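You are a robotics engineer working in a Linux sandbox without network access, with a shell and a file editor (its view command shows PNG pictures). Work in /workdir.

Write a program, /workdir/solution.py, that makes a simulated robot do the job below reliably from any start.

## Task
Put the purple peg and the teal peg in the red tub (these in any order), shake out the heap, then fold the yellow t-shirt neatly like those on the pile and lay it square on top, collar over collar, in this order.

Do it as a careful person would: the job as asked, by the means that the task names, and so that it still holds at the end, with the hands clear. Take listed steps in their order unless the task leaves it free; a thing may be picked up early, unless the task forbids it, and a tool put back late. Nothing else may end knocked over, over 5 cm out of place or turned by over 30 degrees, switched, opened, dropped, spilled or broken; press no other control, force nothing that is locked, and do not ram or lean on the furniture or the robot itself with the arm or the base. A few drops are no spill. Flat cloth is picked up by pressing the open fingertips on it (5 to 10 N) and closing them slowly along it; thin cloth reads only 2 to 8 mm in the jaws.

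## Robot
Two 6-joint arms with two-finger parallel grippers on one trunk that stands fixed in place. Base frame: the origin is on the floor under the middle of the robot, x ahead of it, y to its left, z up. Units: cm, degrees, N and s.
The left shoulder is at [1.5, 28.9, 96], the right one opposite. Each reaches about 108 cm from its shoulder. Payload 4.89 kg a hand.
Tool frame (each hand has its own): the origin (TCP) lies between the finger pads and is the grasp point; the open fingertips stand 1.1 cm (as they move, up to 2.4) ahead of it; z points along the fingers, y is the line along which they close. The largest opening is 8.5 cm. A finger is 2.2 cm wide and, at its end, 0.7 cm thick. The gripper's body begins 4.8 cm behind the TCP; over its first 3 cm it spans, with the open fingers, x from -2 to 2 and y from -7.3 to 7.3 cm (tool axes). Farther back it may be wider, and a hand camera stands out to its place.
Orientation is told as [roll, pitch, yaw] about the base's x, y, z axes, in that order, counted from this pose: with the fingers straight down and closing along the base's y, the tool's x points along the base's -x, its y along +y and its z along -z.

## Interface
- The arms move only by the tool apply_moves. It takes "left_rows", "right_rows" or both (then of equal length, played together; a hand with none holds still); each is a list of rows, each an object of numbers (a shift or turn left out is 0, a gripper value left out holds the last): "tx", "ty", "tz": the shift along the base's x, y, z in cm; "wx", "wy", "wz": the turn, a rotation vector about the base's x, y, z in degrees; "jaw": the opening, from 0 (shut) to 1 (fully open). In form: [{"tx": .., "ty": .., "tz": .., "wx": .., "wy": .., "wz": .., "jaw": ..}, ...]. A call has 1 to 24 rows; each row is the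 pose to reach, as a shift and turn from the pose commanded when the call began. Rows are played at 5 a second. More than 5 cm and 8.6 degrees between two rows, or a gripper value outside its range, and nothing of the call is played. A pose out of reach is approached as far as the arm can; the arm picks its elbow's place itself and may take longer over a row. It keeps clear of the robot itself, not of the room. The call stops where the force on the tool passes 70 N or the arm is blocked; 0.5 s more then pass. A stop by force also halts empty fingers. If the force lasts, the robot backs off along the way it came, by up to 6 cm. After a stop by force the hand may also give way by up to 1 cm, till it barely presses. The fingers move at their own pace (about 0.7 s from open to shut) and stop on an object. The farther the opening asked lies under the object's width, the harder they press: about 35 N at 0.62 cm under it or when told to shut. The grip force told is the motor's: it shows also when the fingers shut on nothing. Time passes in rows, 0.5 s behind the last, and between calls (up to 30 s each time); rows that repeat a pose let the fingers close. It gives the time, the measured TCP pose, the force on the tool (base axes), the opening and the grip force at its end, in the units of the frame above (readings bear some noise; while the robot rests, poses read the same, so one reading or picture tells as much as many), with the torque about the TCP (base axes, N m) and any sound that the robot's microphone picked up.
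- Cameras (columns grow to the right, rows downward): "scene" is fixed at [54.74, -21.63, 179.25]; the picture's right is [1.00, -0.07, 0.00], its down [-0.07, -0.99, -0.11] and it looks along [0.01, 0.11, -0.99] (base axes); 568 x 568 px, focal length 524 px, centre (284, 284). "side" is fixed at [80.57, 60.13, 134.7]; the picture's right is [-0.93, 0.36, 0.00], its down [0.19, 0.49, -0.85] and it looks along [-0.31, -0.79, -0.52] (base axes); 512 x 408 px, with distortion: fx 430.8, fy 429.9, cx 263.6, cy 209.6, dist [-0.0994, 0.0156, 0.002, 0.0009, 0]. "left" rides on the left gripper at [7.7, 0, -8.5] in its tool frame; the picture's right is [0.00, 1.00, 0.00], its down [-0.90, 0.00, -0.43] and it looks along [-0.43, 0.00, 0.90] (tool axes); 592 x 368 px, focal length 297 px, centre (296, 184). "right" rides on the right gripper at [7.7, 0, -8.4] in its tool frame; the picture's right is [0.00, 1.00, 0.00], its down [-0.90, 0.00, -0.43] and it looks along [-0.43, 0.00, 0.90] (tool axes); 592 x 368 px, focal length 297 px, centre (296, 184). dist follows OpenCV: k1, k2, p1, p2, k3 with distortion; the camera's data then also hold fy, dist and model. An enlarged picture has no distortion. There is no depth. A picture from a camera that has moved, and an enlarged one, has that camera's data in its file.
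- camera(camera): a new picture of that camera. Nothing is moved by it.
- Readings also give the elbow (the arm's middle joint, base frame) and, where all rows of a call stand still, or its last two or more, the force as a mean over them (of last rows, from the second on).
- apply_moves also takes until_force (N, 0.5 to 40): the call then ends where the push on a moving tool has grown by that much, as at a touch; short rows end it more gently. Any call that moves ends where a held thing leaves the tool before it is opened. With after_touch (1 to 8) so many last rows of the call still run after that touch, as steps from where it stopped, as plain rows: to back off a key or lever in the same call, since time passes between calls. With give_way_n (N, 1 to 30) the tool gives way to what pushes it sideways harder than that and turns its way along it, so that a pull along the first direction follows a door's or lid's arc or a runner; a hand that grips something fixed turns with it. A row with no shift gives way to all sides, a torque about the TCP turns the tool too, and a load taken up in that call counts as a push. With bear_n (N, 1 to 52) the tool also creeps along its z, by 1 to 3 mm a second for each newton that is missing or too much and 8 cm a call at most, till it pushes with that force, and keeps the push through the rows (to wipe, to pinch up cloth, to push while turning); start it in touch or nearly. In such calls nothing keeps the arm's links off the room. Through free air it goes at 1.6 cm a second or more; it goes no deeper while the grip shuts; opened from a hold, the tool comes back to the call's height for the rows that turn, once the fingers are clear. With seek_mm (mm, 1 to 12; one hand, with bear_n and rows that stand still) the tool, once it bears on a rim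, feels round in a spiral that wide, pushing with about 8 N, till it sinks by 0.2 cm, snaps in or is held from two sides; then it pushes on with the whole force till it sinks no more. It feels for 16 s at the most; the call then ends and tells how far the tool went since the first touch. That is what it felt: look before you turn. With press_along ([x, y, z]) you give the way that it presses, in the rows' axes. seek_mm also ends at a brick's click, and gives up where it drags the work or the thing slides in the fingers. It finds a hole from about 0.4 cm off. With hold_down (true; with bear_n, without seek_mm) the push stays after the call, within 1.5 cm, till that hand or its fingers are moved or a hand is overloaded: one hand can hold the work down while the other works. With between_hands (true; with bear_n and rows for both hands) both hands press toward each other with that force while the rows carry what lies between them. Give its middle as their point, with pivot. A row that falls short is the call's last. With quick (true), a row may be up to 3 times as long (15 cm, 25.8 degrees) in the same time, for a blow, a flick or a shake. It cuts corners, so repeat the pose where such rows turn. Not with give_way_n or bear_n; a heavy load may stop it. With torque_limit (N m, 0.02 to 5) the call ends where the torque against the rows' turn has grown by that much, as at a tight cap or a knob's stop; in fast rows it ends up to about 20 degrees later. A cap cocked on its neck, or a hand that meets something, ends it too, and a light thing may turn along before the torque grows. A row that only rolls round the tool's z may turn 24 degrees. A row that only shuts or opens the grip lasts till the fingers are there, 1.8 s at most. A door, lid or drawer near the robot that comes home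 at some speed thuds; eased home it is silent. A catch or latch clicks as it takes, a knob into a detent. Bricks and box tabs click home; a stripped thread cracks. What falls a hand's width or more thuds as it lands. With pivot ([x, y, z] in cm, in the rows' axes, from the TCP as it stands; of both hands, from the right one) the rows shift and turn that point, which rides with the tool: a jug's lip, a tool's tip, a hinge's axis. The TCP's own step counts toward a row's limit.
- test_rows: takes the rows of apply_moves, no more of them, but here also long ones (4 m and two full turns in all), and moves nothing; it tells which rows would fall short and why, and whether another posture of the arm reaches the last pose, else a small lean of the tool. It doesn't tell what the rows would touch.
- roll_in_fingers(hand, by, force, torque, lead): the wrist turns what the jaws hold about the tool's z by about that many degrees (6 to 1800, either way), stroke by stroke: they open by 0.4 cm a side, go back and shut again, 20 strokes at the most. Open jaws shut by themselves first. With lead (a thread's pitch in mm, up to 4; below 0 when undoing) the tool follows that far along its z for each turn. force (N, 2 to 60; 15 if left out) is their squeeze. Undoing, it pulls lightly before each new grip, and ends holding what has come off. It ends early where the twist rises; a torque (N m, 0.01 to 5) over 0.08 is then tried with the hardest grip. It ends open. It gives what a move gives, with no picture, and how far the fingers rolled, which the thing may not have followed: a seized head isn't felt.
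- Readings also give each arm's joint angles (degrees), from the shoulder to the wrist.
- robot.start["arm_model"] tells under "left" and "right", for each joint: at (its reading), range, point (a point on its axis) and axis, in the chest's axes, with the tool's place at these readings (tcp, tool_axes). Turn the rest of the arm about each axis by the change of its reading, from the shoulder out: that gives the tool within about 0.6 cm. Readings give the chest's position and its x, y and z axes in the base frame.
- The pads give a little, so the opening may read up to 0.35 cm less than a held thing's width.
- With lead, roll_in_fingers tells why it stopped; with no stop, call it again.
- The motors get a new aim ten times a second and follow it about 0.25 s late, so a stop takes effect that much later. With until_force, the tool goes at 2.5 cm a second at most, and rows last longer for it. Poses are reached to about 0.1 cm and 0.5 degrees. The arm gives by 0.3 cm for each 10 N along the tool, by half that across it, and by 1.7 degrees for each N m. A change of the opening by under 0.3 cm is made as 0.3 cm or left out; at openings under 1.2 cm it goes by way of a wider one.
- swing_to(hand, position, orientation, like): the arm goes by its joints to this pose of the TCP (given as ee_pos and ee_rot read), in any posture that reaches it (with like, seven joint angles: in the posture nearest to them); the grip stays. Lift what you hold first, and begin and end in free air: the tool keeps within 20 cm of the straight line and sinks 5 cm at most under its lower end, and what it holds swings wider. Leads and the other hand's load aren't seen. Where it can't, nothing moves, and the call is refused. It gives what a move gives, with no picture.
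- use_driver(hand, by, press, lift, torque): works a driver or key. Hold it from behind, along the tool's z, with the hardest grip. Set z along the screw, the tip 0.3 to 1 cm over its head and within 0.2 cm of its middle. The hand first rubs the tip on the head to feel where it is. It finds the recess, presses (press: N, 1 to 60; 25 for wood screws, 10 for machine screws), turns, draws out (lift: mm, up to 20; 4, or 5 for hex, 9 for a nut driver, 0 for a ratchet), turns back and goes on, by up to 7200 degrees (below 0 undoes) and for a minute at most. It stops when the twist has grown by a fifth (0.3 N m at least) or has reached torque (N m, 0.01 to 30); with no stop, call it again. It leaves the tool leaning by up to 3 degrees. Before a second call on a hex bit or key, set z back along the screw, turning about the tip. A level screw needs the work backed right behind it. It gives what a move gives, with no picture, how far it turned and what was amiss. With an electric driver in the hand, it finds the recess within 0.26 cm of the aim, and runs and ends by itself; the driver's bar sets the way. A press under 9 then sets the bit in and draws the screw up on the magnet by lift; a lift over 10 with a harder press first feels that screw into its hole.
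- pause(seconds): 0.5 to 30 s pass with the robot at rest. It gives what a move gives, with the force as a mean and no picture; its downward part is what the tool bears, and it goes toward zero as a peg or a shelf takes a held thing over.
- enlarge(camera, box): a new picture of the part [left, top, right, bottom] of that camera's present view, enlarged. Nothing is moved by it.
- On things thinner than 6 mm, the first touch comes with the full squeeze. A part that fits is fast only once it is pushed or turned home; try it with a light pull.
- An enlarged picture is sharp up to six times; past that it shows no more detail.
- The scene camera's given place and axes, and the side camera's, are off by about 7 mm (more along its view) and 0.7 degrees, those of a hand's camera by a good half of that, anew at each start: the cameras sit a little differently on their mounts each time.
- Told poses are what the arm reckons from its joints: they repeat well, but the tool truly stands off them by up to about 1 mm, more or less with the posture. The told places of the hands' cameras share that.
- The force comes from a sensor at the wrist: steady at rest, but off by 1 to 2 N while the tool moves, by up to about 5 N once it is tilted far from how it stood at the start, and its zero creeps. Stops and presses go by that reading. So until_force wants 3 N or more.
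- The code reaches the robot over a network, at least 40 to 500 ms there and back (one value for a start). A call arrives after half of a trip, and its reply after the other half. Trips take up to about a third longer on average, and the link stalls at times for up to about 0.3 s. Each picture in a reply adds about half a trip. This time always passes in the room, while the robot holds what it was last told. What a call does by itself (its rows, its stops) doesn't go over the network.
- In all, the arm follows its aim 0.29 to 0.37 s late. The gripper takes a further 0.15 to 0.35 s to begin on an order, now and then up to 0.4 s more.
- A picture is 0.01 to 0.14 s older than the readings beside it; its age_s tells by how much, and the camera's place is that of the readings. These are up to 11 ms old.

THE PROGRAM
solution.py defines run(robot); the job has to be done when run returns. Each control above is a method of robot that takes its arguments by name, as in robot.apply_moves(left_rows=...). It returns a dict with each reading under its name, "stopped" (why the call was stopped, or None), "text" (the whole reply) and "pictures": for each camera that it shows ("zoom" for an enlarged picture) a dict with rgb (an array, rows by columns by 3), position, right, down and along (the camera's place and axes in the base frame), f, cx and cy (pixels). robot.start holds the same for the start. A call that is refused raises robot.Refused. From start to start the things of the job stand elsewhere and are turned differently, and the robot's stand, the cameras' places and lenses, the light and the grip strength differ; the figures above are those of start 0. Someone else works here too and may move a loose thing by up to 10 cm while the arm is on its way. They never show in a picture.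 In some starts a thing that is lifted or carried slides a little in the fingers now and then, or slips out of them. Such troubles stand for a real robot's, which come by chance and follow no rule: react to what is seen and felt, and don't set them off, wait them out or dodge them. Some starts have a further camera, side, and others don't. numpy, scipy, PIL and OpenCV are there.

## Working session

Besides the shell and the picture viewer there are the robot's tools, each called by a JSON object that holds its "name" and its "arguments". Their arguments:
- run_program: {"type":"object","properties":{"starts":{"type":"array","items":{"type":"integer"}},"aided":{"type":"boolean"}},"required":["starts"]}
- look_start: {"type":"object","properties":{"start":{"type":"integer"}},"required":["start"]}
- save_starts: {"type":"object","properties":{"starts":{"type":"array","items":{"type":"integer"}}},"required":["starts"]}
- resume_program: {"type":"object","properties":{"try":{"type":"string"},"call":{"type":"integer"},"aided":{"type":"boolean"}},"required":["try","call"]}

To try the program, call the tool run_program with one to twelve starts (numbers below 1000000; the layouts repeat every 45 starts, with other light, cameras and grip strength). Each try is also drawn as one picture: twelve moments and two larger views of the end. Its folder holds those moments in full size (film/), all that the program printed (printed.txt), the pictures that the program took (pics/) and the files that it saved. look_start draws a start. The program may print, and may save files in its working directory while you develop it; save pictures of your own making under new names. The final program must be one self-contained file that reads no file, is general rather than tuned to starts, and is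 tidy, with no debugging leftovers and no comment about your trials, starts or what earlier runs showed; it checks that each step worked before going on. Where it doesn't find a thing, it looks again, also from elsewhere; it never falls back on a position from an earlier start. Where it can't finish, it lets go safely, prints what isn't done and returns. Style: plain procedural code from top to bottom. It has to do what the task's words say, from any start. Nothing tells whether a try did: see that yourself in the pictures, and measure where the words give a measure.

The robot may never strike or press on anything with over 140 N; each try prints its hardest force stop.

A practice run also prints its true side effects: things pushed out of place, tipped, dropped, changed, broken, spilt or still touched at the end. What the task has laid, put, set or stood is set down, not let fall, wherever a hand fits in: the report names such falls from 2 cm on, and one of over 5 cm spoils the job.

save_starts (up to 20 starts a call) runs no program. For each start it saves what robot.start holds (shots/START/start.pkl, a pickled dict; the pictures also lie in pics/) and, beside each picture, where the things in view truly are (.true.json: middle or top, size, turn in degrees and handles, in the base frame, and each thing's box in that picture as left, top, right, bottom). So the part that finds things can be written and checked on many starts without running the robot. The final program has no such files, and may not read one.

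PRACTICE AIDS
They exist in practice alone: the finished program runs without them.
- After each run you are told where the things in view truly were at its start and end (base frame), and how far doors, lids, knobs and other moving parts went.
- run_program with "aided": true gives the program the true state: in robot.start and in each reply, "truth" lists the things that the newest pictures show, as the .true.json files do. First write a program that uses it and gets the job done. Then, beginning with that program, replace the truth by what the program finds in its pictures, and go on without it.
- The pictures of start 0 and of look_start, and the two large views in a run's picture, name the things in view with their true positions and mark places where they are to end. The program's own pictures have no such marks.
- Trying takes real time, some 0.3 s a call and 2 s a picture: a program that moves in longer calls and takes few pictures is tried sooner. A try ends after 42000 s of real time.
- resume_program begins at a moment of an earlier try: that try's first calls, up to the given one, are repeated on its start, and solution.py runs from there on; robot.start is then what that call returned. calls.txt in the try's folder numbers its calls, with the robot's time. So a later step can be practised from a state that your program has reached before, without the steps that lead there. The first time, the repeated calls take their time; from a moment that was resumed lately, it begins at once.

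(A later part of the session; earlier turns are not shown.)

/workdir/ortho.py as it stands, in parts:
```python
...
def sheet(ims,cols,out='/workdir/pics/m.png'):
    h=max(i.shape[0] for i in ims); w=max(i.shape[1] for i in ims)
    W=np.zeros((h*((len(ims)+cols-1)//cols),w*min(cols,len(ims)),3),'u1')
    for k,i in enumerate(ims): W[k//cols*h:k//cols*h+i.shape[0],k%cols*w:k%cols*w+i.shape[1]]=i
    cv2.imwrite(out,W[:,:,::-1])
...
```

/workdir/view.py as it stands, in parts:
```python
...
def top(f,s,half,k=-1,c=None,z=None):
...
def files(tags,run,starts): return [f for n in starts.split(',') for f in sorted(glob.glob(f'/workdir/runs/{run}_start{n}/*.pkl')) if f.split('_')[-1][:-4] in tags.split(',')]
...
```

View /workdir/pics/m.png

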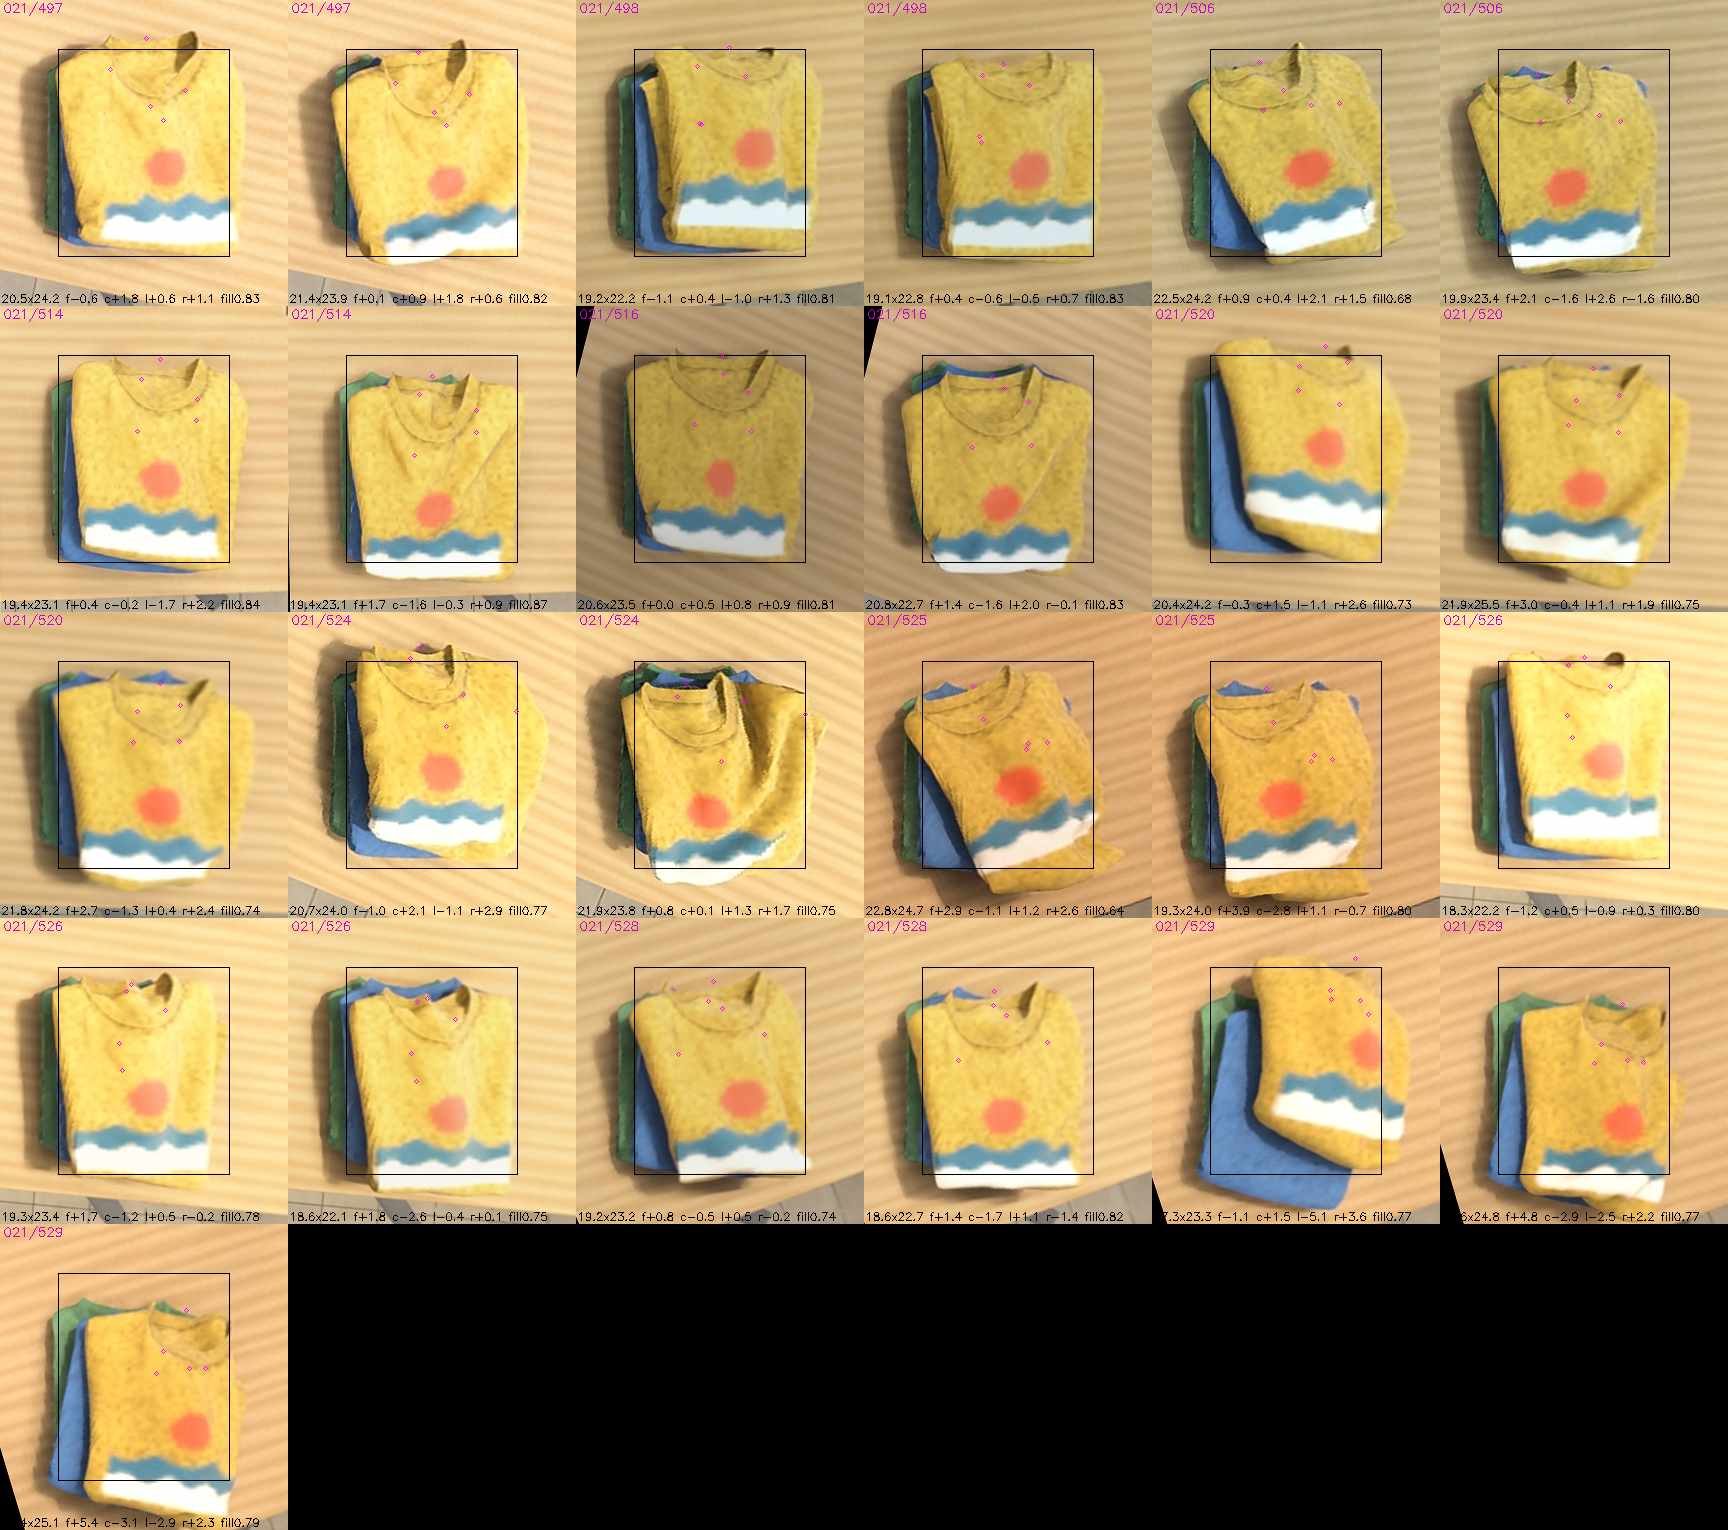

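```bash
cd /workdir; f=runs/021_start527/log.txt; grep -n "^site" $f | head -1; awk '/^pile felt/{p=1} p' $f | grep -v "travel<look\|^TRUTH" | cut -c1-260 | head -150
```

```text
51:site 0.5282 [ 74. -22.] 90
pile felt {origin:[100.1 -42.4] axis:<53.2> width:17.51 length:21.15 middle:[106.9 -33.4] sides:[9.004 8.894] area:360.3 height:3.827}
site 0.5282 [ 74. -22.] 90
ends {left:[72.5  3.7] right:[91.   0.1]}
  . travel<pinch n13  clk 99.9 real 375 | [ 72.9   3.5  76.5 -15.   15.5  -3.8] F[ 0.8  0.3 -0.2] w5.50 | [ 91.5  -0.   76.4 -15.   11.8  -2.8] F[0.  0.3 0.3] w5.50  
  . pinch<pinch_heap n3 {until_force:28} clk 101.8 real 476 | [ 73.    3.5  74.2 -14.9  15.6  -3.7] F[1.1 0.8 1.2] w5.50 | [ 91.4  -0.   74.2 -15.   11.8  -2.7] F[-0.8 -0.7  3.1] w5.57  
  . pinch<pinch_heap n1  clk 104 real 618 | [ 72.8   3.6  74.6 -15.   15.5  -3.9] F[1.  0.4 0.2] w1.57 | [ 91.3   0.   74.6 -14.9  11.7  -2.9] F[-0.9  0.5  3.2] w0.70  
  . hang_and_shake<shake_by_ends n12  clk 107.4 real 840 | [ 58.    3.  105.   -4.2   0.    0.3] F[0.2 0.6 0.2] w0.67 | [ 90.    3.  105.   -4.   40.   19.9] F[-0.2  0.6  0.6] w0.67  
  . draw_taut<hang_and_shake n12 {until_force:3} clk 110.7 real 998 | [ 52.9   3.  105.   -4.2  -0.1   0.3] F[ 0.1  0.4 -0.2] w0.67 | [ 95.2   2.9 105.1  -4.   40.2  20. ] F[0.2 0.3 1.3] w0.00 stopped in row 12 (right hand): the force on the tool changed by as
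MISHAP the cloth slipped out of the fingers
  . let_go<shake_out n14  clk 114.5 real 1139 | [ 52.9   3.  105.   -4.2  -0.1   0.3] F[ 0.7  0.4 -0.3] w0.67 | [ 52.  -36.  112.    0.1  -0.1   0.2] F[ 0.   0.1 -0.4] w0.00  
  . let_go<shake_out n15  clk 118.4 real 1306 | [70.  -5.  84.  -4.2 -0.1  0.3] F[ 0.3  0.2 -0.1] w0.67 | [ 52.  -36.  112.    0.   -0.3   0. ] F[ 0.3  0.1 -0.3] w0.00  
  . let_go<shake_out n8 {until_force:5} clk 122.5 real 1501 | [70.  -5.1 76.2 -4.2 -0.1  0.3] F[0.1 0.8 2.6] w0.67 | [ 52.  -36.  112.    0.   -0.3   0. ] F[ 0.3  0.  -0.6] w0.00  
  . let_go<shake_out n1  clk 124.3 real 1580 | [70.  -5.  76.1 -4.2 -0.1  0.3] F[ 0.9 -0.3  1.1] w3.97 | [ 52.  -36.  112.    0.   -0.3   0. ] F[ 0.3  0.  -0.4] w4.00  
  . let_go<shake_out n3  clk 125.8 real 1636 | [70.  -5.  89.  -4.2 -0.1  0.3] F[ 0.4  0.  -0.6] w3.97 | [ 52.  -36.  112.    0.   -0.3   0. ] F[ 0.2  0.1 -0.4] w4.00  
site 0.4032 [ 72. -24.] 90
ends {left:[63. -1.] right:[79.9 -2.8]}
  . travel<pinch n13  clk 133.3 real 1715 | [63.3 -1.  76.3 -6.   8.  -0.7] F[0.6 0.4 1.2] w5.50 | [79.8 -2.7 76.1 -6.1 -0.4  0. ] F[ 0.2 -0.2  1. ] w5.50  
  . pinch<pinch_heap n3 {until_force:28} clk 135.2 real 1819 | [63.3 -1.  74.4 -6.   8.3 -0.4] F[ 0.9  2.1 10.9] w5.70 | [79.9 -2.7 73.8 -6.1 -0.3 -0.1] F[-0.2  0.1  2.5] w5.57  
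  . pinch<pinch_heap n1  clk 137.6 real 2007 | [63.3 -1.1 74.9 -6.1  8.2 -0.6] F[ 1.   2.8 11.1] w1.31 | [79.8 -2.7 74.3 -6.  -0.4 -0.1] F[ 0.  -0.4  2.8] w0.90  
  . hang_and_shake<shake_by_ends n13  clk 141.3 real 2259 | [ 60.4   1.1 105.2   0.    0.7   0.2] F[16.8  0.4 -1.3] w1.22 | [ 83.5   1.2 105.1  -0.1  34.   20.2] F[-16.2   0.6   1.9] w0.80  
  . draw_taut<hang_and_shake n20 {until_force:3} clk 142.8 real 2351 | [ 59.9   1.1 105.1   0.1   0.3   0.3] F[ 0.2  0.5 -0.9] w1.15 | [ 84.    1.2 105.1   0.1  34.5  20.2] F[0.  0.1 1.4] w0.00 stopped in row 3 (left hand): the force on the tool changed by as 
MISHAP the cloth slipped out of the fingers
  . let_go<shake_out n12  clk 146.1 real 2477 | [ 59.9   1.  105.    0.1   0.3   0.3] F[ 0.4  0.  -0.5] w1.15 | [ 52.  -36.1 111.9   0.1   0.6   0.2] F[0.7 0.2 0. ] w0.00  
  . let_go<shake_out n12  clk 149.5 real 2616 | [70.  -5.1 84.   0.1 -0.1  0.3] F[0.6 0.6 0.6] w1.15 | [ 52.  -36.1 111.9   0.1   0.4   0. ] F[0.6 0.2 0. ] w0.00  
  . let_go<shake_out n8 {until_force:5} clk 154.1 real 2869 | [70.  -5.1 76.4  0.1  0.3  0.3] F[-0.1  0.6  3.7] w1.15 | [ 52.  -36.1 111.9   0.1   0.4   0. ] F[0.6 0.1 0. ] w0.00 stopped in row 8 (left hand): the force on the tool changed by as much as was ask
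  . let_go<shake_out n1  clk 155.8 real 2970 | [70.  -5.1 76.2  0.1  0.3  0.3] F[-0.1  0.6  0.8] w3.97 | [ 52.  -36.1 111.9   0.1   0.4   0. ] F[ 0.3 -0.1  0.1] w4.00  
  . let_go<shake_out n3  clk 157.3 real 3028 | [70.  -5.  88.8  0.1 -0.   0.2] F[0.4 0.8 0.1] w3.97 | [ 52.  -36.1 111.9   0.1   0.4   0. ] F[ 0.4  0.  -0.3] w4.00  
site 0.2752 [ 72. -24.] 90
ends {left:[67.3 -4.3] right:[85.5 -4. ]}
  . travel<pinch n17  clk 165.8 real 3100 | [67.6 -4.2 76.2  6.   7.8  0.5] F[ 0.8  0.2 -0.3] w5.50 | [85.3 -4.1 76.1  6.  -3.7 -0.4] F[ 0.2 -0.1 -0.3] w5.50  
  . pinch<pinch_heap n3 {until_force:28} clk 167.7 real 3185 | [67.6 -4.3 74.1  6.   7.9  0.1] F[-0.7  0.4  6.8] w5.60 | [85.4 -4.1 73.9  6.  -3.6 -0.4] F[-0.3  0.1  3.7] w5.57  
  . pinch<pinch_heap n1  clk 170.4 real 3372 | [67.6 -4.3 74.5  5.7  7.7  0.4] F[0.  0.4 5.1] w1.09 | [85.4 -4.1 74.4  6.  -3.5 -0.5] F[ 0.  -0.4  3. ] w0.93  
  . hang_and_shake<shake_by_ends n13  clk 174.1 real 3639 | [ 60.    1.1 104.9   4.9  -0.3  -0.1] F[ 3.8  0.1 -1.1] w1.02 | [ 83.8   0.9 104.9   5.   35.3  20. ] F[-3.   0.7  1.4] w0.90  
  . draw_taut<hang_and_shake n20 {until_force:3} clk 175.6 real 3736 | [ 59.5   1.1 104.8   4.9  -0.3  -0. ] F[ 3.2  0.1 -1.1] w0.99 | [ 84.2   0.9 105.    5.1  35.3  20.1] F[-2.3  0.9  1.6] w0.90 stopped in row 3 (right hand): the force on the tool changed by
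  . hang_and_shake<shake_by_ends n10 {quick:True} clk 178.6 real 3927 | [ 59.5   1.1 105.1   4.9  -0.4  -0.2] F[ 3.2  0.1 -0.9] w0.99 | [ 84.2   0.9 105.1   5.1  35.4  20.1] F[-2.9  0.4  1.9] w0.90  
  . shake_by_ends<persist n12  clk 182.1 real 4184 | [ 60.6 -24.   76.1   4.9   0.1  -4.9] F[1.1 0.2 0.3] w0.99 | [ 83.5 -24.1  75.9   5.1   0.   -0.2] F[-0.1  0.7  0.7] w0.90  
  . release<shake_by_ends n1  clk 183.9 real 4270 | [ 60.6 -24.   76.1   4.9  -0.   -5.4] F[0.6 0.4 0.3] w4.99 | [ 83.5 -24.   75.9   5.2   0.   -0.1] F[0.4 0.5 0.7] w4.99  
  . release<shake_by_ends n3  clk 185.5 real 4324 | [ 60.7 -24.6  81.1   5.   -0.1 -10.2] F[0.2 0.6 0. ] w4.99 | [ 83.5 -24.7  80.8   5.2   0.   -0.1] F[ 0.4  0.2 -0.2] w4.99  
area 453 0
print 1.625 0 1.438 22.62
site 0.5875 [61. -3.] 0
hem [[ 56.  -16.5] [ 78.2 -10.5]] True
  . travel<pinch n24  clk 196.2 real 4403 | [ 57.7 -16.7  80.7  15.3   7.8   1.8] F[0.9 0.1 0.3] w4.19 | [ 77.1 -11.5  80.3  15.1   0.1   0. ] F[0.6 0.  0.6] w4.22  
  . travel<pinch n1  clk 197.4 real 4419 | [ 57.8 -16.6  76.4  15.2   7.8   1.8] F[0.8 0.1 0.3] w4.19 | [ 77.1 -11.5  76.   15.1   0.1   0. ] F[ 0.1 -0.2  0.2] w4.22  
  . pinch<pinch_edge n3 {until_force:28} clk 199.3 real 4476 | [ 57.7 -16.7  74.2  15.3   7.9   1.7] F[0.7 1.  3.7] w4.19 | [ 77.2 -11.6  74.2  14.9   0.3  -0.4] F[-2.2 -1.7 12. ] w4.35  
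  . pinch<pinch_edge n5  clk 202.9 real 4645 | [ 58.1 -18.1  74.4  15.2   7.9   1.6] F[0.7 0.  2.6] w0.26 | [ 77.6 -13.   74.5  15.2   0.6  -0.4] F[-0.3  0.1 11.2] w0.51  
  . hang_and_shake<shake_by_hem n20  clk 207.9 real 4839 | [ 71.    9.  116.6 -89.8   9.7   0.1] F[ 0.6  0.2 -0.1] w0.26 | [ 71.1 -15.1 116.4 -89.7   4.8  -0.2] F[ 0.7 -0.1  0.1] w0.48  
  . draw_taut<hang_and_shake n8 {until_force:3} clk 210.3 real 4930 | [ 70.9  11.6 116.5 -89.7   9.7  -0. ] F[ 0.5 -1.7 -0.5] w0.26 | [ 71.2 -17.7 116.4 -90.1   4.8  -0.1] F[0.6 1.9 0.2] w0.48 stopped in row 8 (left hand): the force on the tool changed by as m
  . hang_and_shake<shake_by_hem n10 {quick:True} clk 213.8 real 5061 | [ 70.9  11.6 116.5 -89.7   9.7   0.1] F[ 0.5 -1.7 -0.2] w0.26 | [ 71.2 -17.6 116.4 -90.1   4.8  -0.1] F[0.3 2.2 0.5] w0.48  
  . shake_by_hem<persist n4  clk 215.6 real 5121 | [ 71.1  11.6 116.  -90.2  35.  -15. ] F[ 1.1 -0.9 -1.1] w0.26 | [ 71.  -17.6 115.9 -89.9  35.    0.1] F[-0.1  1.9  0.8] w0.48  
swing {left:[ 97.   11.6 119.  -90.   35.  -15.    0. ] right:[ 97.  -17.6 119.  -90.   35.    0.    0. ]} {left:[ 63.7  11.1  75.3 -90.   25.    0.    0. ] right:[ 63.7 -17.1  75.3 -90.   25.    0.    0. ]} [0 0]
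  . shake_by_hem<persist n14 {quick:True} clk 219.6 real 5265 | [ 63.8  11.1  75.3 -90.2  25.2   0. ] F[ 1.  -0.1 -0.2] w0.26 | [ 63.7 -17.1  75.3 -89.8  25.2   0.1] F[0.8 0.4 3. ] w0.51  
  . release<shake_by_hem n1  clk 221.4 real 5329 | [ 63.8  11.2  75.3 -90.2  25.2   0. ] F[ 1.   0.6 -0.6] w3.52 | [ 63.7 -17.1  75.3 -89.8  25.2  -0. ] F[-0.1 -0.3  0.7] w3.52  
  . release<shake_by_hem n3  clk 222.9 real 5372 | [ 61.8  11.2  80.4 -90.2  25.2   0. ] F[ 0.6  0.9 -1. ] w3.52 | [ 61.8 -17.2  80.2 -89.8  25.2  -0. ] F[ 0.4 -0.2  0. ] w3.52  
frame {origin:[62.5 -3.9] axis:<-4.5> width:35.61 length:36.53 middle:[80.7 -5.3] sides:[22.1 18.36] area:1034}
widths [31.9 33.4 33.6 34.9 36.2 37.4 39.4]
site 0.3261 [ 74. -22.] 90
sleeves {left:[84.8 15.9] right:[ 82.  -15.4]}
  . travel<pinch n13  clk 236.3 real 5446 | [ 84.4  15.4  76.5  -4.8 -16.    1.5] F[ 0.2 -0.2  0.2] w4.16 | [ 82.1 -14.8  76.1  -4.5   0.    0.2] F[0.4 0.  0.2] w4.22  
  . pinch<pinch_edge n3 {until_force:28} clk 238.2 real 5484 | [ 84.4  15.4  74.3  -4.9 -15.9   1.4] F[0.7 0.1 3.2] w4.19 | [ 82.1 -14.8  74.   -4.5   0.1   0.3] F[-1.1 -0.4  5.6] w4.29  
  . pinch<pinch_edge n5  clk 245.3 real 5730 | [ 84.3  13.9  74.5  -4.9 -16.2   1.2] F[0.3 0.9 3.2] w0.38 | [ 82.3 -13.3  74.2  -4.2   0.2  -0. ] F[-0.7  0.2  5.7] w0.32  
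  . hang_and_shake<shake_by_ends n18  clk 250 real 5884 | [ 60.9   3.  105.1  89.5   4.8 -10.2] F[ 0.2 -0.4 -0.5] w0.35 | [ 87.2   3.  105.   90.1  39.8  29.9] F[0.1 0.5 1.5] w0.29  
  . draw_taut<hang_and_shake n18 {until_force:3} clk 252.9 real 5981 | [ 57.1   3.  105.1  89.6   2.6  -5.3] F[ 2.1  0.4 -0.7] w0.35 | [ 91.    3.  104.9  89.9  40.   25.4] F[-1.9  0.2  1.2] w0.35 stopped in row 10 (right hand): the force on the tool changed b
  . hang_and_shake<shake_by_ends n10 {quick:True} clk 255.9 real 6075 | [ 57.1   3.  105.1  89.6   2.7  -5.3] F[ 2.2  0.2 -0.2] w0.35 | [ 90.9   3.  105.   90.2  39.9  25. ] F[-2.2  0.5  1.6] w0.35  
  . shake_by_ends<persist n12  clk 259.2 real 6190 | [ 58.  -22.   76.   89.7   0.    0.3] F[0.8 0.5 0.6] w0.35 | [ 90.  -22.1  76.1  90.1  -0.2  -0.4] F[0.2 0.6 0.6] w0.29  
  . release<shake_by_ends n1  clk 261.4 real 6256 | [ 58.  -22.   76.   89.7   0.    0.1] F[0.2 0.5 0.5] w5.06 | [ 90.  -22.   76.   90.1  -0.1  -0.5] F[-0.2  0.2 -0.2] w5.06  
  . release<shake_by_ends n3  clk 262.9 real 6297 | [ 58.  -22.7  81.   89.7   0.1   0.1] F[ 0.5 -0.1 -0.4] w5.06 | [ 90.  -22.7  81.   90.1  -0.1  -0.5] F[ 0.   0.2 -0.6] w5.06  
area 846.6 612.5
print 2.625 0 0 4.125
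site 0.1486 [62. -4.] 0
hem [[64.3 -1.4] [94.3 -4.2]] True
  . travel<pinch n15  clk 273.1 real 6350 | [65.7 -2.2 76.1 -5.4  0.2 -0. ] F[0.3 0.2 0.2] w4.22 | [93.  -4.8 76.3 -5.3 11.5 -1. ] F[-0.3  0.1  0.1] w4.22  
  . pinch<pinch_edge n3 {until_force:28} clk 275 real 6408 | [65.7 -2.2 74.1 -5.5  0.3 -0.2] F[-0.1  0.3  6.5] w4.32 | [93.  -4.8 74.2 -5.3 11.6 -1. ] F[-0.3 -0.1  3.1] w4.29  
  . pinch<pinch_edge n5  clk 282.2 real 6659 | [65.6 -3.7 74.3 -5.6  0.4 -0. ] F[-0.4  0.   7.7] w0.58 | [92.8 -6.2 74.4 -5.5 11.5 -1.1] F[1.  0.3 3.3] w0.38  
  . hang_and_shake<shake_by_hem n17  clk 286.6 real 6781 | [ 72.    9.2 116.5 -90.1  10.1  -0. ] F[ 0.9 -0.2 -0.5] w0.51 | [ 72.  -17.3 116.5 -89.8   5.1   0.4] F[ 0.9  0.  -0.2] w0.38  
  . draw_taut<hang_and_shake n6 {until_force:3} clk 289 real 6846 | [ 72.   11.7 116.5 -90.1  10.2  -0.2] F[ 1.3 -2.5 -0.1] w0.51 | [ 72.  -19.7 116.5 -89.7   5.1   0.5] F[0.1 2.2 0. ] w0.38 stopped in row 6 (left hand): the force on the tool changed by as muc
  . hang_and_shake<shake_by_hem n10 {quick:True} clk 292.6 real 6943 | [ 72.   11.7 116.5 -90.   10.2  -0.1] F[ 0.6 -2.1  0. ] w0.51 | [ 72.  -19.8 116.5 -89.7   5.1   0.5] F[0.3 2.6 0.1] w0.38  
  . shake_by_hem<persist n4  clk 294.4 real 6996 | [ 72.   11.8 116.1 -90.2  40.1  -5.2] F[ 1.6 -2.1 -0.7] w0.51 | [ 72.  -19.8 116.1 -90.1  34.9   4.7] F[0.2 2.1 0.3] w0.38  
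swing {left:[ 98.   11.7 119.  -90.   40.   -5.    0. ] right:[ 98.  -19.7 119.  -90.   35.    5.    0. ]} {left:[ 64.7  11.2  75.3 -90.   30.    0.    0. ] right:[ 64.7 -19.2  75.3 -90.   25.    0.    0. ]} [0 0]
  . shake_by_hem<persist n14 {quick:True} clk 298.5 real 7129 | [ 64.7  11.3  75.3 -90.2  30.   -0. ] F[ 1.6 -0.7 -0.7] w0.51 | [ 64.8 -19.3  75.4 -90.2  25.3  -0.2] F[0.6 1.  0.9] w0.38  
  . release<shake_by_hem n1  clk 300 real 7161 | [ 64.7  11.3  75.3 -90.3  29.9   0.1] F[ 1.6  0.1 -0.6] w3.52 | [ 64.8 -19.3  75.4 -90.2  25.2  -0.2] F[ 0.  -0.2  0.8] w3.49  
  . release<shake_by_hem n3  clk 301.6 real 7187 | [ 62.8  11.3  80.3 -90.3  29.9   0.1] F[ 1.   0.3 -0.8] w3.52 | [ 62.8 -19.4  80.4 -90.2  25.2  -0.2] F[0.2 0.3 0. ] w3.49  
frame {origin:[ 63. -10.] axis:<12.2> width:32.35 length:38.22 middle:[81.7 -5.9] sides:[21.82 16.71] area:1183}
widths [28.6 37.9 37.3 35.3 32.3 31.9 31.3]
site 0.44 [ 74. -22.] 90
sleeves {left:[81.3 11.2] right:[ 86.7 -18. ]}
  . travel<pinch n12  clk 313.4 real 7231 | [81.5 10.7 76.1 12.2  0.1 -0.2] F[ 0.5 -0.2  0.2] w4.16 | [ 86.6 -17.5  76.2  12.   -0.    0.2] F[ 0.3 -0.3  0.1] w4.16  
  . pinch<pinch_edge n3 {until_force:28} clk 315.3 real 7265 | [81.5 10.7 74.  12.2  0.3 -0.3] F[-0.3  0.1  4.9] w4.19 | [ 86.7 -17.5  74.1  12.    0.    0.3] F[ 0.1 -0.5  4.4] w4.19  
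  . pinch<pinch_edge n5  clk 322.5 real 7414 | [81.9  9.2 74.3 12.3  0.2 -0.2] F[1.2 0.1 4.4] w0.26 | [ 86.3 -16.1  74.3  11.8   0.2   0.2] F[ 0.6 -0.1  4.4] w0.45  
  . hang_and_shake<shake_by_ends n18  clk 327.3 real 7505 | [ 61.7   3.1 105.   92.    5.  -10.2] F[ 1.   0.3 -0.1] w0.26 | [ 86.4   2.9 105.1  92.   40.   30.2] F[ 0.5 -0.2  1.1] w0.26  
  . draw_taut<hang_and_shake n20 {until_force:3} clk 329.4 real 7545 | [ 59.6   3.1 105.   91.9   3.9  -7.4] F[ 2.   0.3 -0.1] w0.26 | [ 88.5   2.9 105.   92.2  39.6  27.7] F[-1.5  0.3  1.7] w0.26 stopped in row 7 (right hand): the force on the tool changed by
  . hang_and_shake<shake_by_ends n10 {quick:True} clk 332.4 real 7601 | [ 59.5   3.1 105.   91.9   3.7  -6.8] F[ 2.9  0.5 -0.4] w0.26 | [ 88.5   2.9 105.1  92.1  40.   27.1] F[-1.7  1.   1.6] w0.26  
  . shake_by_ends<persist n12  clk 335.8 real 7670 | [ 60.4 -21.9  76.   92.   -0.3   0.4] F[1.  0.6 0.4] w0.26 | [ 87.5 -22.   76.1  92.1   0.6  -0.5] F[-0.3  0.   0.6] w0.26  
  . release<shake_by_ends n1  clk 337.7 real 7702 | [ 60.4 -21.9  76.   92.   -0.3   0.4] F[0.8 0.8 0.3] w5.06 | [ 87.5 -22.   76.1  92.1   0.3  -0.5] F[ 0.4 -0.3  0.2] w5.06  
  . release<shake_by_ends n3  clk 339.3 real 7721 | [ 60.5 -22.6  81.   92.   -0.3   0.4] F[ 0.9 -0.3 -0.1] w5.06 | [ 87.5 -22.7  81.   92.1   0.3  -0.5] F[ 0.3  0.4 -0.5] w5.06  
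area 705.6 612.5
print 0 0 0 0
site 0.3117 [61. -3.] 0
hem [[54.3 -7.3] [ 93.6 -10. ]] True
  . travel<pinch n14  clk 352 real 7767 | [55.8 -8.  76.1 -3.8  0.4  0.5] F[0.8 0.2 0.3] w4.22 | [ 92.2 -10.6  76.3  -4.    3.7  -0.7] F[ 0.3 -0.2  0. ] w4.22  
  . pinch<pinch_edge n3 {until_force:28} clk 353.9 real 7802 | [55.8 -8.1 74.1 -3.8  0.5  0.2] F[0.4 0.  6. ] w4.29 | [ 92.2 -10.5  74.2  -4.    3.8  -0.8] F[-0.3 -0.1  4.3] w4.22  
  . pinch<pinch_edge n5  clk 357.3 real 7873 | [55.7 -9.6 74.3 -3.7  0.8 -0.1] F[ 1.3 -1.2  6.3] w0.45 | [ 92.  -12.   74.4  -3.9   3.4  -0.7] F[ 0.  -0.8  3.8] w0.35  
  . hang_and_shake<shake_by_hem n18  clk 361.9 real 7991 | [ 71.   14.8 116.5 -90.    5.4  -0.4] F[ 0.4 -0.3  0.1] w0.38 | [ 71.  -20.7 116.5 -89.9   4.8   0.6] F[0.6 0.2 0.5] w0.32  
  . draw_taut<hang_and_shake n3 {until_force:3} clk 363.5 real 8034 | [ 70.9  16.2 116.5 -90.    5.5  -0.5] F[ 0.3 -0.8 -0.6] w0.38 | [ 71.  -22.2 116.5 -89.8   4.9   0.6] F[ 0.5  0.4 -0.4] w0.32  
  . hang_and_shake<shake_by_hem n10 {quick:True} clk 367 real 8117 | [ 70.9  16.2 116.5 -90.    5.5  -0.5] F[ 0.8 -0.4 -0.1] w0.38 | [ 71.  -22.2 116.5 -89.8   4.9   0.6] F[0.4 0.  0.4] w0.32  
  . shake_by_hem<persist n4  clk 368.9 real 8161 | [ 71.   16.2 116.  -90.3  35.4  -5.5] F[ 0.8  0.2 -1.4] w0.38 | [ 71.  -22.2 116.1 -89.6  34.7   0.5] F[0.2 0.5 0.9] w0.35  
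swing {left:[ 97.   16.2 119.  -90.   35.   -5.    0. ] right:[ 97.  -22.2 119.  -90.   35.    0.    0. ]} {left:[ 63.7  15.7  75.3 -90.   25.   10.    0. ] right:[ 63.7 -21.7  75.3 -90.   25.    0.    0. ]} [0 0]
  . shake_by_hem<persist n14 {quick:True} clk 372.8 real 8262 | [ 63.7  15.8  75.3 -89.8  25.6   9.7] F[ 2.1  0.2 -0.6] w0.38 | [ 63.6 -21.7  75.4 -89.7  24.7   0.7] F[0.7 0.2 1. ] w0.32  
  . release<shake_by_hem n1  clk 374.5 real 8295 | [ 63.7  15.8  75.3 -89.8  25.5   9.7] F[ 1.8  0.4 -0.6] w3.49 | [ 63.6 -21.7  75.4 -89.7  24.7   0.7] F[0.2 0.2 0.9] w3.55  
  . release<shake_by_hem n3  clk 376.1 real 8319 | [ 61.7  15.7  80.3 -89.9  25.3   9.7] F[ 1.7 -0.3 -0.2] w3.49 | [ 61.8 -21.7  80.3 -89.7  24.7   0.7] F[0.2 0.  0.6] w3.52  
frame {origin:[65.2 -1.2] axis:<-4.9> width:32.46 length:30.51 middle:[80.4 -2.5] sides:[19.51 21.62] area:1022}
widths [37.6 31.4 30.6 30.9 31.2 31.7 31.7]
site 0.3762 [ 74. -22.] 90
sleeves {left:[84.1 13.4] right:[ 81.  -17.4]}
  . travel<pinch n12  clk 387.6 real 8365 | [83.8 12.9 76.3 -5.  -7.5  1.2] F[0.7 0.1 0. ] w4.22 | [ 81.1 -16.8  76.1  -4.8  -0.4  -0.1] F[0.6 0.  0.5] w4.19  
  . pinch<pinch_edge n3 {until_force:28} clk 389.5 real 8383 | [83.9 12.9 74.1 -5.1 -7.3  1. ] F[0.4 0.6 4.6] w4.22 | [ 81.1 -16.9  74.1  -4.8  -0.3   0. ] F[ 0.  -0.3  3.6] w4.19  
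  . pinch<pinch_edge n5  clk 396.6 real 8538 | [83.8 11.4 74.4 -4.8 -7.4  0.9] F[-0.2 -0.8  4.5] w0.48 | [ 81.3 -15.4  74.2  -4.9  -0.6  -0.2] F[0.4 0.4 4.2] w0.29  
  . hang_and_shake<shake_by_ends n18  clk 401.2 real 8633 | [ 61.    3.1 105.   90.7   4.6  -9.5] F[ 0.8  0.5 -0.6] w0.29 | [ 86.9   3.  105.   90.4  40.2  29.4] F[0.5 0.2 1.9] w0.26  
  . draw_taut<hang_and_shake n19 {until_force:3} clk 403.4 real 8667 | [ 59.    3.  105.   90.4   3.7  -7.4] F[ 2.7 -0.1 -0.8] w0.29 | [ 88.9   3.  105.   90.4  40.2  27.1] F[-2.1  0.   1.3] w0.29 stopped in row 6 (right hand): the force on the tool changed by
  . hang_and_shake<shake_by_ends n10 {quick:True} clk 406.3 real 8719 | [ 59.    3.  105.1  90.4   3.4  -6.8] F[ 2.9 -0.1  0.3] w0.29 | [ 88.9   3.  105.1  90.5  40.3  27. ] F[-2.1  0.5  2. ] w0.29  
  . shake_by_ends<persist n12  clk 410.6 real 8797 | [ 60.  -21.9  76.1  90.6  -0.3   0.5] F[1.1 0.5 0.1] w0.29 | [ 88.  -21.9  76.1  90.8   0.2  -0.3] F[ 0.2 -0.3  0.8] w0.26  
  . release<shake_by_ends n1  clk 413.4 real 8829 | [ 60.  -21.9  76.1  90.6  -0.3   0.5] F[1.  0.4 0.3] w4.99 | [ 88.  -22.   76.   90.8   0.2  -0.3] F[ 0.  -0.4  0.9] w4.99  
  . release<shake_by_ends n3  clk 414.9 real 8836 | [ 60.  -22.6  81.   90.6  -0.3   0.5] F[ 0.7  0.5 -0.1] w4.99 | [ 88.  -22.6  81.   90.8   0.2  -0.3] F[ 0.   0.3 -0.1] w4.99  
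area 910.5 0
print 10.5 0 0 0
site 0.3165 [61. -3.] 0
hem [[50.4 -5.2] [95.1 -4.1]] False
  . travel<pinch n14  clk 425.1 real 8865 | [94.2 -4.7 76.6 -8.4 24.3 -3.5] F[ 1.5  0.2 -0.5] w4.22 | [51.8 -5.7 76.2  1.6 -0.4 -0.2] F[ 0.1 -0.1  0.5] w4.19  
  . pinch<pinch_edge n3 {until_force:28} clk 427 real 8884 | [94.2 -4.8 74.5 -8.4 24.3 -3.7] F[0.9 0.5 2.6] w4.22 | [51.9 -5.7 74.   1.6 -0.3 -0.3] F[-0.3 -0.5  4.8] w4.22  
  . pinch<pinch_edge n5  clk 434.1 real 9051 | [94.1 -6.2 74.7 -8.3 24.3 -3.4] F[1.3 0.3 3.6] w0.45 | [51.9 -7.1 74.2  1.6 -0.1 -0.1] F[ 0.  -0.8  5.6] w0.48  
  . hang_and_shake<shake_by_hem n19  clk 438.9 real 9175 | [ 70.9  17.7 116.5  80.2   4.6   0.5] F[ 1.  -0.4  0.1] w0.29 | [ 71.  -23.6 116.5  90.    5.1  -0.5] F[-0.2  0.1  0.2] w0.32  
  . draw_taut<hang_and_shake n3 {until_force:3} clk 440.4 real 9213 | [ 71.   19.2 116.5  80.6   4.6   0.6] F[ 0.9 -0.5 -0.4] w0.29 | [ 71.  -25.1 116.5  90.4   5.2  -0.5] F[0.3 0.5 0.2] w0.32  
  . hang_and_shake<shake_by_hem n10 {quick:True} clk 443.9 real 9291 | [ 71.   19.1 116.5  80.5   4.6   0.6] F[ 1.1 -0.4 -0.2] w0.29 | [ 71.  -25.1 116.5  90.4   5.2  -0.5] F[0.1 0.  0.5] w0.32  
  . shake_by_hem<persist n4  clk 445.6 real 9332 | [ 71.   19.2 116.   80.3  34.6   0.7] F[ 1.9  0.6 -1.3] w0.26 | [ 71.1 -25.1 116.   90.2  29.9   9.7] F[0.5 0.5 1.4] w0.32  
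swing {left:[ 97.   19.1 119.   80.1  35.    0.    0. ] right:[ 97.  -25.1 119.   90.1  30.   10.    0. ]} {left:[63.7 18.6 75.3 80.1 30.   0.   0. ] right:[ 63.7 -24.6  75.3  90.1  25.    5.    0. ]} [1.58 0]
  . shake_by_hem<persist n14 {quick:True} clk 449.5 real 9431 | [67.7 18.6 82.8 80.2 36.2  0.7] F[1.6 0.9 4.5] w0.26 | [ 67.4 -24.7  79.2  90.3  25.9   5.5] F[-1.2 -0.1  1.5] w0.32 stopped in row 14 (left hand): the force on the tool passed its limit at 108 N 
MISHAP the swing was cut short
  . let_go<shake_out n8 {until_force:5} clk 450.8 real 9465 | [67.6 18.7 82.8 80.2 36.1  1.3] F[ 1.8 -0.1  2.2] w0.26 | [ 67.6 -24.7  79.2  90.3  26.    5.5] F[ 0.5 -0.3  0.9] w0.32 stopped in row 2 (left hand): the force on the tool changed by as much as was 
  . let_go<shake_out n1  clk 452.6 real 9500 | [67.6 18.7 82.8 80.3 35.8  1.6] F[0.2 1.1 2.2] w4.22 | [ 67.5 -24.7  79.2  90.4  26.1   5.6] F[ 0.3 -0.2  1. ] w4.03  [stops so far: 1, the hardest at 108 N]
  . let_go<shake_out n3  clk 454.1 real 9505 | [67.7 18.6 88.9 80.3 35.8  1.4] F[ 1.8  0.4 -1.3] w4.03 | [ 67.5 -24.7  89.1  90.3  26.    5.5] F[ 0.3 -0.5  0.8] w4.03  [stops so far: 1, the hardest at 108 N]
TROUBLE the shirt would not lie flat Traceback (most recent call last):
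  File "solution.py", line 1439, in run
    shirt, frame = shake_out()
                   ~~~~~~~~~^^
  File "solution.py", line 1097, in shake_out
    raise GiveUp("the shirt would not lie flat")
<run_path>.GiveUp: the shirt would not lie flat

  . let_go<run n1  clk 456.3 real 9513 | [67.7 18.6 89.  80.4 35.9  1.5] F[ 1.6  0.6 -0.7] w4.03 | [ 67.5 -24.7  89.1  90.3  26.    5.5] F[ 0.2 -0.4  1.1] w4.03  [stops so far: 1, the hardest at 108 N]
```

```bash
cd /workdir; cat /tmp/st.py; ls runs/021_start527
```

```text
import sys; sys.path.insert(0,'/workdir')
from view import *
ims=[]
for n in sys.argv[2].split(','):
    fs=files('lay2,side,bundle,drag,laid',sys.argv[1],n); tags=[f.split('_')[-1][:-4] for f in fs]
    li=tags.index('laid'); l2=max(i for i in range(li) if tags[i]=='lay2'); sd=max(i for i in range(li) if tags[i]=='side'); bs=[i for i in range(li) if tags[i]=='bundle']
    for i,(s,h) in zip((l2,sd,bs[0],bs[-1],li-1,li),((5,28),(5,28),(8,17.5),(8,17.5),(7,20),(8,17.5))): ims.append(top(fs[i],s,h))
sheet(ims,6)
01_survey.pkl
02_peg.pkl
03_tub.pkl
04_peg.pkl
05_tub.pkl
06_pegs.pkl
07_pile.pkl
08_pile.pkl
09_heap.pkl
10_site.png
11_heap.pkl
12_site.png
13_heap.pkl
14_site.png
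15_lay1.pkl
16_site.png
17_lay2.pkl
18_heap.pkl
19_site.png
20_lay1.pkl
21_site.png
22_lay2.pkl
23_heap.pkl
24_site.png
25_lay1.pkl
26_site.png
27_lay2.pkl
28_heap.pkl
29_site.png
30_lay1.pkl
31_site.png
32_troubleF.pkl
calls.txt
film
film.png
log.txt
pics
printed.txt
solution.py
```

```bash
cd /workdir; cat view.py; cat > /tmp/s5.py <<'E'
import sys; sys.path.insert(0,'/workdir')
from view import *
fs=files('heap,lay1,lay2',sys.argv[1],sys.argv[2])
sheet([top(f,5,32) for f in fs],5)
E
python3 /tmp/s5.py 021 527; grep -o "stopped in row 12 (right hand).*" runs/021_start527/calls.txt | head -2; grep -n "" runs/021_start527/calls.txt | sed -n 60,66p | cut -c1-400
```

```text
"""view.py cols px/cm half tag[,tag] run start[,start] [cam index]: top views of the snapshots"""
import pickle,sys,glob,cv2,numpy as np
from ortho import ortho,sheet
def top(f,s,half,k=-1,c=None,z=None):
    d=pickle.load(open(f,'rb')); t=(d['truth'] or {}).get('yellow t-shirt'); tag=f.split('_')[-1][:-4]
    m=None if d['mask'] is None else np.unpackbits(d['mask']).reshape(480,600)
    if tag in('laid','pile'): c=d['pile']['middle']; z=79.5 if tag=='laid' else 78
    if c is None: c=np.argwhere(m).mean(0)/4+[20,-85] if m is not None else t['centre'][:2]
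    c=np.round(c); x0,y1=c[0]-half,c[1]+half
    im=ortho(d['pics'][k][1],x0,c[0]+half,c[1]-half,y1,s,z or 74.6).copy(); px=lambda q:(int((q[0]-x0)*s),int((y1-q[1])*s))
    for x in range(int(np.ceil(x0/10)*10),int(c[0]+half),10):
        cv2.putText(im,str(x),(int((x-x0)*s)-8,10),0,.33,(0,0,255))
        for y in range(int(np.floor(y1/10)*10),int(c[1]-half),-10):
            cv2.circle(im,px((x,y)),1,(0,0,255),-1); cv2.putText(im,str(y),(0,int((y1-y)*s)+4),0,.33,(0,0,255))
    if t:
        for q in list(t['own_corners'])+[t['neck']]: cv2.circle(im,px(q),2,(255,0,255),1)
    cv2.putText(im,f.split('start')[-1][:-4],(3,im.shape[0]-5),0,.42,(200,0,200))
    return im
def files(tags,run,starts): return [f for n in starts.split(',') for f in sorted(glob.glob(f'/workdir/runs/{run}_start{n}/*.pkl')) if f.split('_')[-1][:-4] in tags.split(',')]
if __name__=='__main__':
    cols,s,half,tags,run,starts=sys.argv[1:7]; k=int(sys.argv[7]) if len(sys.argv)>7 else -1
    if half=='raw':
        ims=[]
        for f in files(tags,run,starts):
            ps=pickle.load(open(f,'rb'))['pics']
            for c,p,_ in (ps if len(sys.argv)<8 else [ps[k]]):
                im=cv2.resize(p['rgb'],None,fx=float(s),fy=float(s),interpolation=cv2.INTER_AREA); cv2.putText(im,f.split('start')[-1][:-4]+' '+c,(3,12),0,.42,(255,0,255)); ims.append(im)
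        sheet(ims,int(cols))
    else: sheet([top(f,float(s),float(half),k) for f in files(tags,run,starts)],int(cols))
60:60 122.5 s apply_moves
61:61 124.3 s apply_moves
62:62 125.8 s apply_moves
63:63 128.6 s apply_moves
64:64 129.0 s camera
65:65 129.4 s camera
66:66 133.3 s apply_moves
```

View /workdir/pics/m.png

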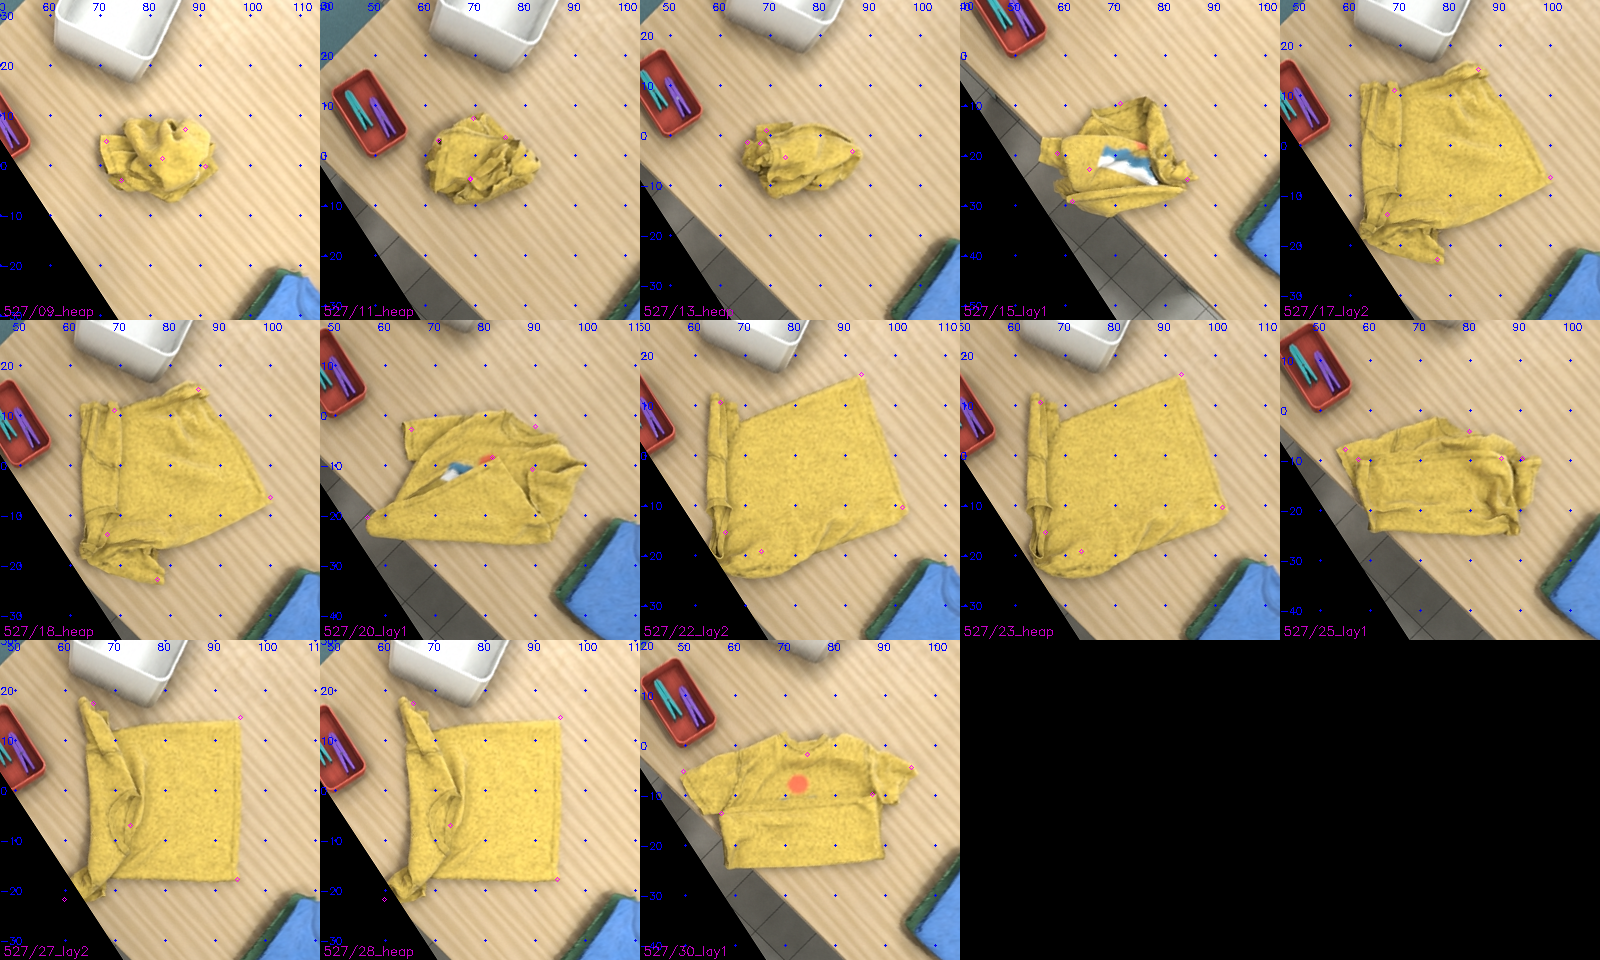

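```bash
cd /workdir; cat lib.py | head -30; cat /tmp/pro.py | head -40; python3 /tmp/st.py 021 497,514,516,520,524,529
```

```text
import os,glob,pickle,numpy as np,cv2
os.makedirs('/tmp/mk/y_start0',exist_ok=True); os.chdir('/tmp/mk/y_start0'); exec(open('/workdir/solution.py').read()); os.chdir('/workdir')
note=lambda *a:None
def load(f):
    d=pickle.load(open(f,'rb')); ps=[]
    for c,p,w in d['pics']:
        p=dict(p); p['tint']=tints(p['rgb'])
        if w is not None:
            rows,columns=np.indices(p['rgb'].shape[:2]); p['tint'][((rows-p['cy'])/p['f']>0.13)&(abs(columns-p['cx'])/p['f']>(w/2-1)/10.8)]=np.nan
        ps.append(p)
    state['table']=d['table']; return d,ps
def last(run,n,tag): return sorted(glob.glob(f'/workdir/runs/{run}_start{n}/*_{tag}.pkl'))[-1]
def setup(run,n): d,ps=load(last(run,n,'survey')); map_table(ps); return d,ps
import re,glob,sys,pickle,numpy as np
exec(open('/workdir/lib.py').read())
np.set_printoptions(precision=1,suppress=True,linewidth=220,floatmode='fixed')
def arr(s): return np.array([float(x) for x in s.split()])
for run in sys.argv[1].split(','):
 for dn in sorted(glob.glob(f'/workdir/runs/{run}_start*')):
  n=dn.split('start')[-1]; fs=sorted(glob.glob(dn+'/*_bundle.pkl'))
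  if len(fs)<2: continue
  L=open(dn+'/log.txt').read(); S=re.findall(r'\nstrip \{origin:\[(.*?)\] axis:<(.*?)> width:(\S+) length:(\S+)',L)[-1]
  o,ax=arr(S[0]),heading(float(S[1]))
  m=np.unpackbits(pickle.load(open(fs[0],'rb'))['mask']).reshape(480,600)>0; P=(cells(m)-o)@axes_of(ax).T
  m2=np.unpackbits(pickle.load(open(fs[1],'rb'))['mask']).reshape(480,600)>0; r=rectangle(cells(m2)); r1=rectangle(cells(m))
  ws=re.findall(r'pinch<pinch_edge n5 .*? w(\S+) .*? w(\S+)',L.split('\nstrip')[-1])[0]
  print(run,n.ljust(3),'strip %.1f x %.1f'%(float(S[2]),float(S[3])),'left %.1f right %.1f'%(P[:,1].max(),-P[:,1].min()),'len %.1f'%np.ptp(P[:,0]),'rect1 %.1f x %.1f fill %.2f'%(r1['width'],r1['length'],m.sum()/16/r1['width']/r1['length']),'rect2 %.1f x %.1f fill %.2f'%(r['width'],r['length'],m2.sum()/16/r['width']/r['length']),ws)
```

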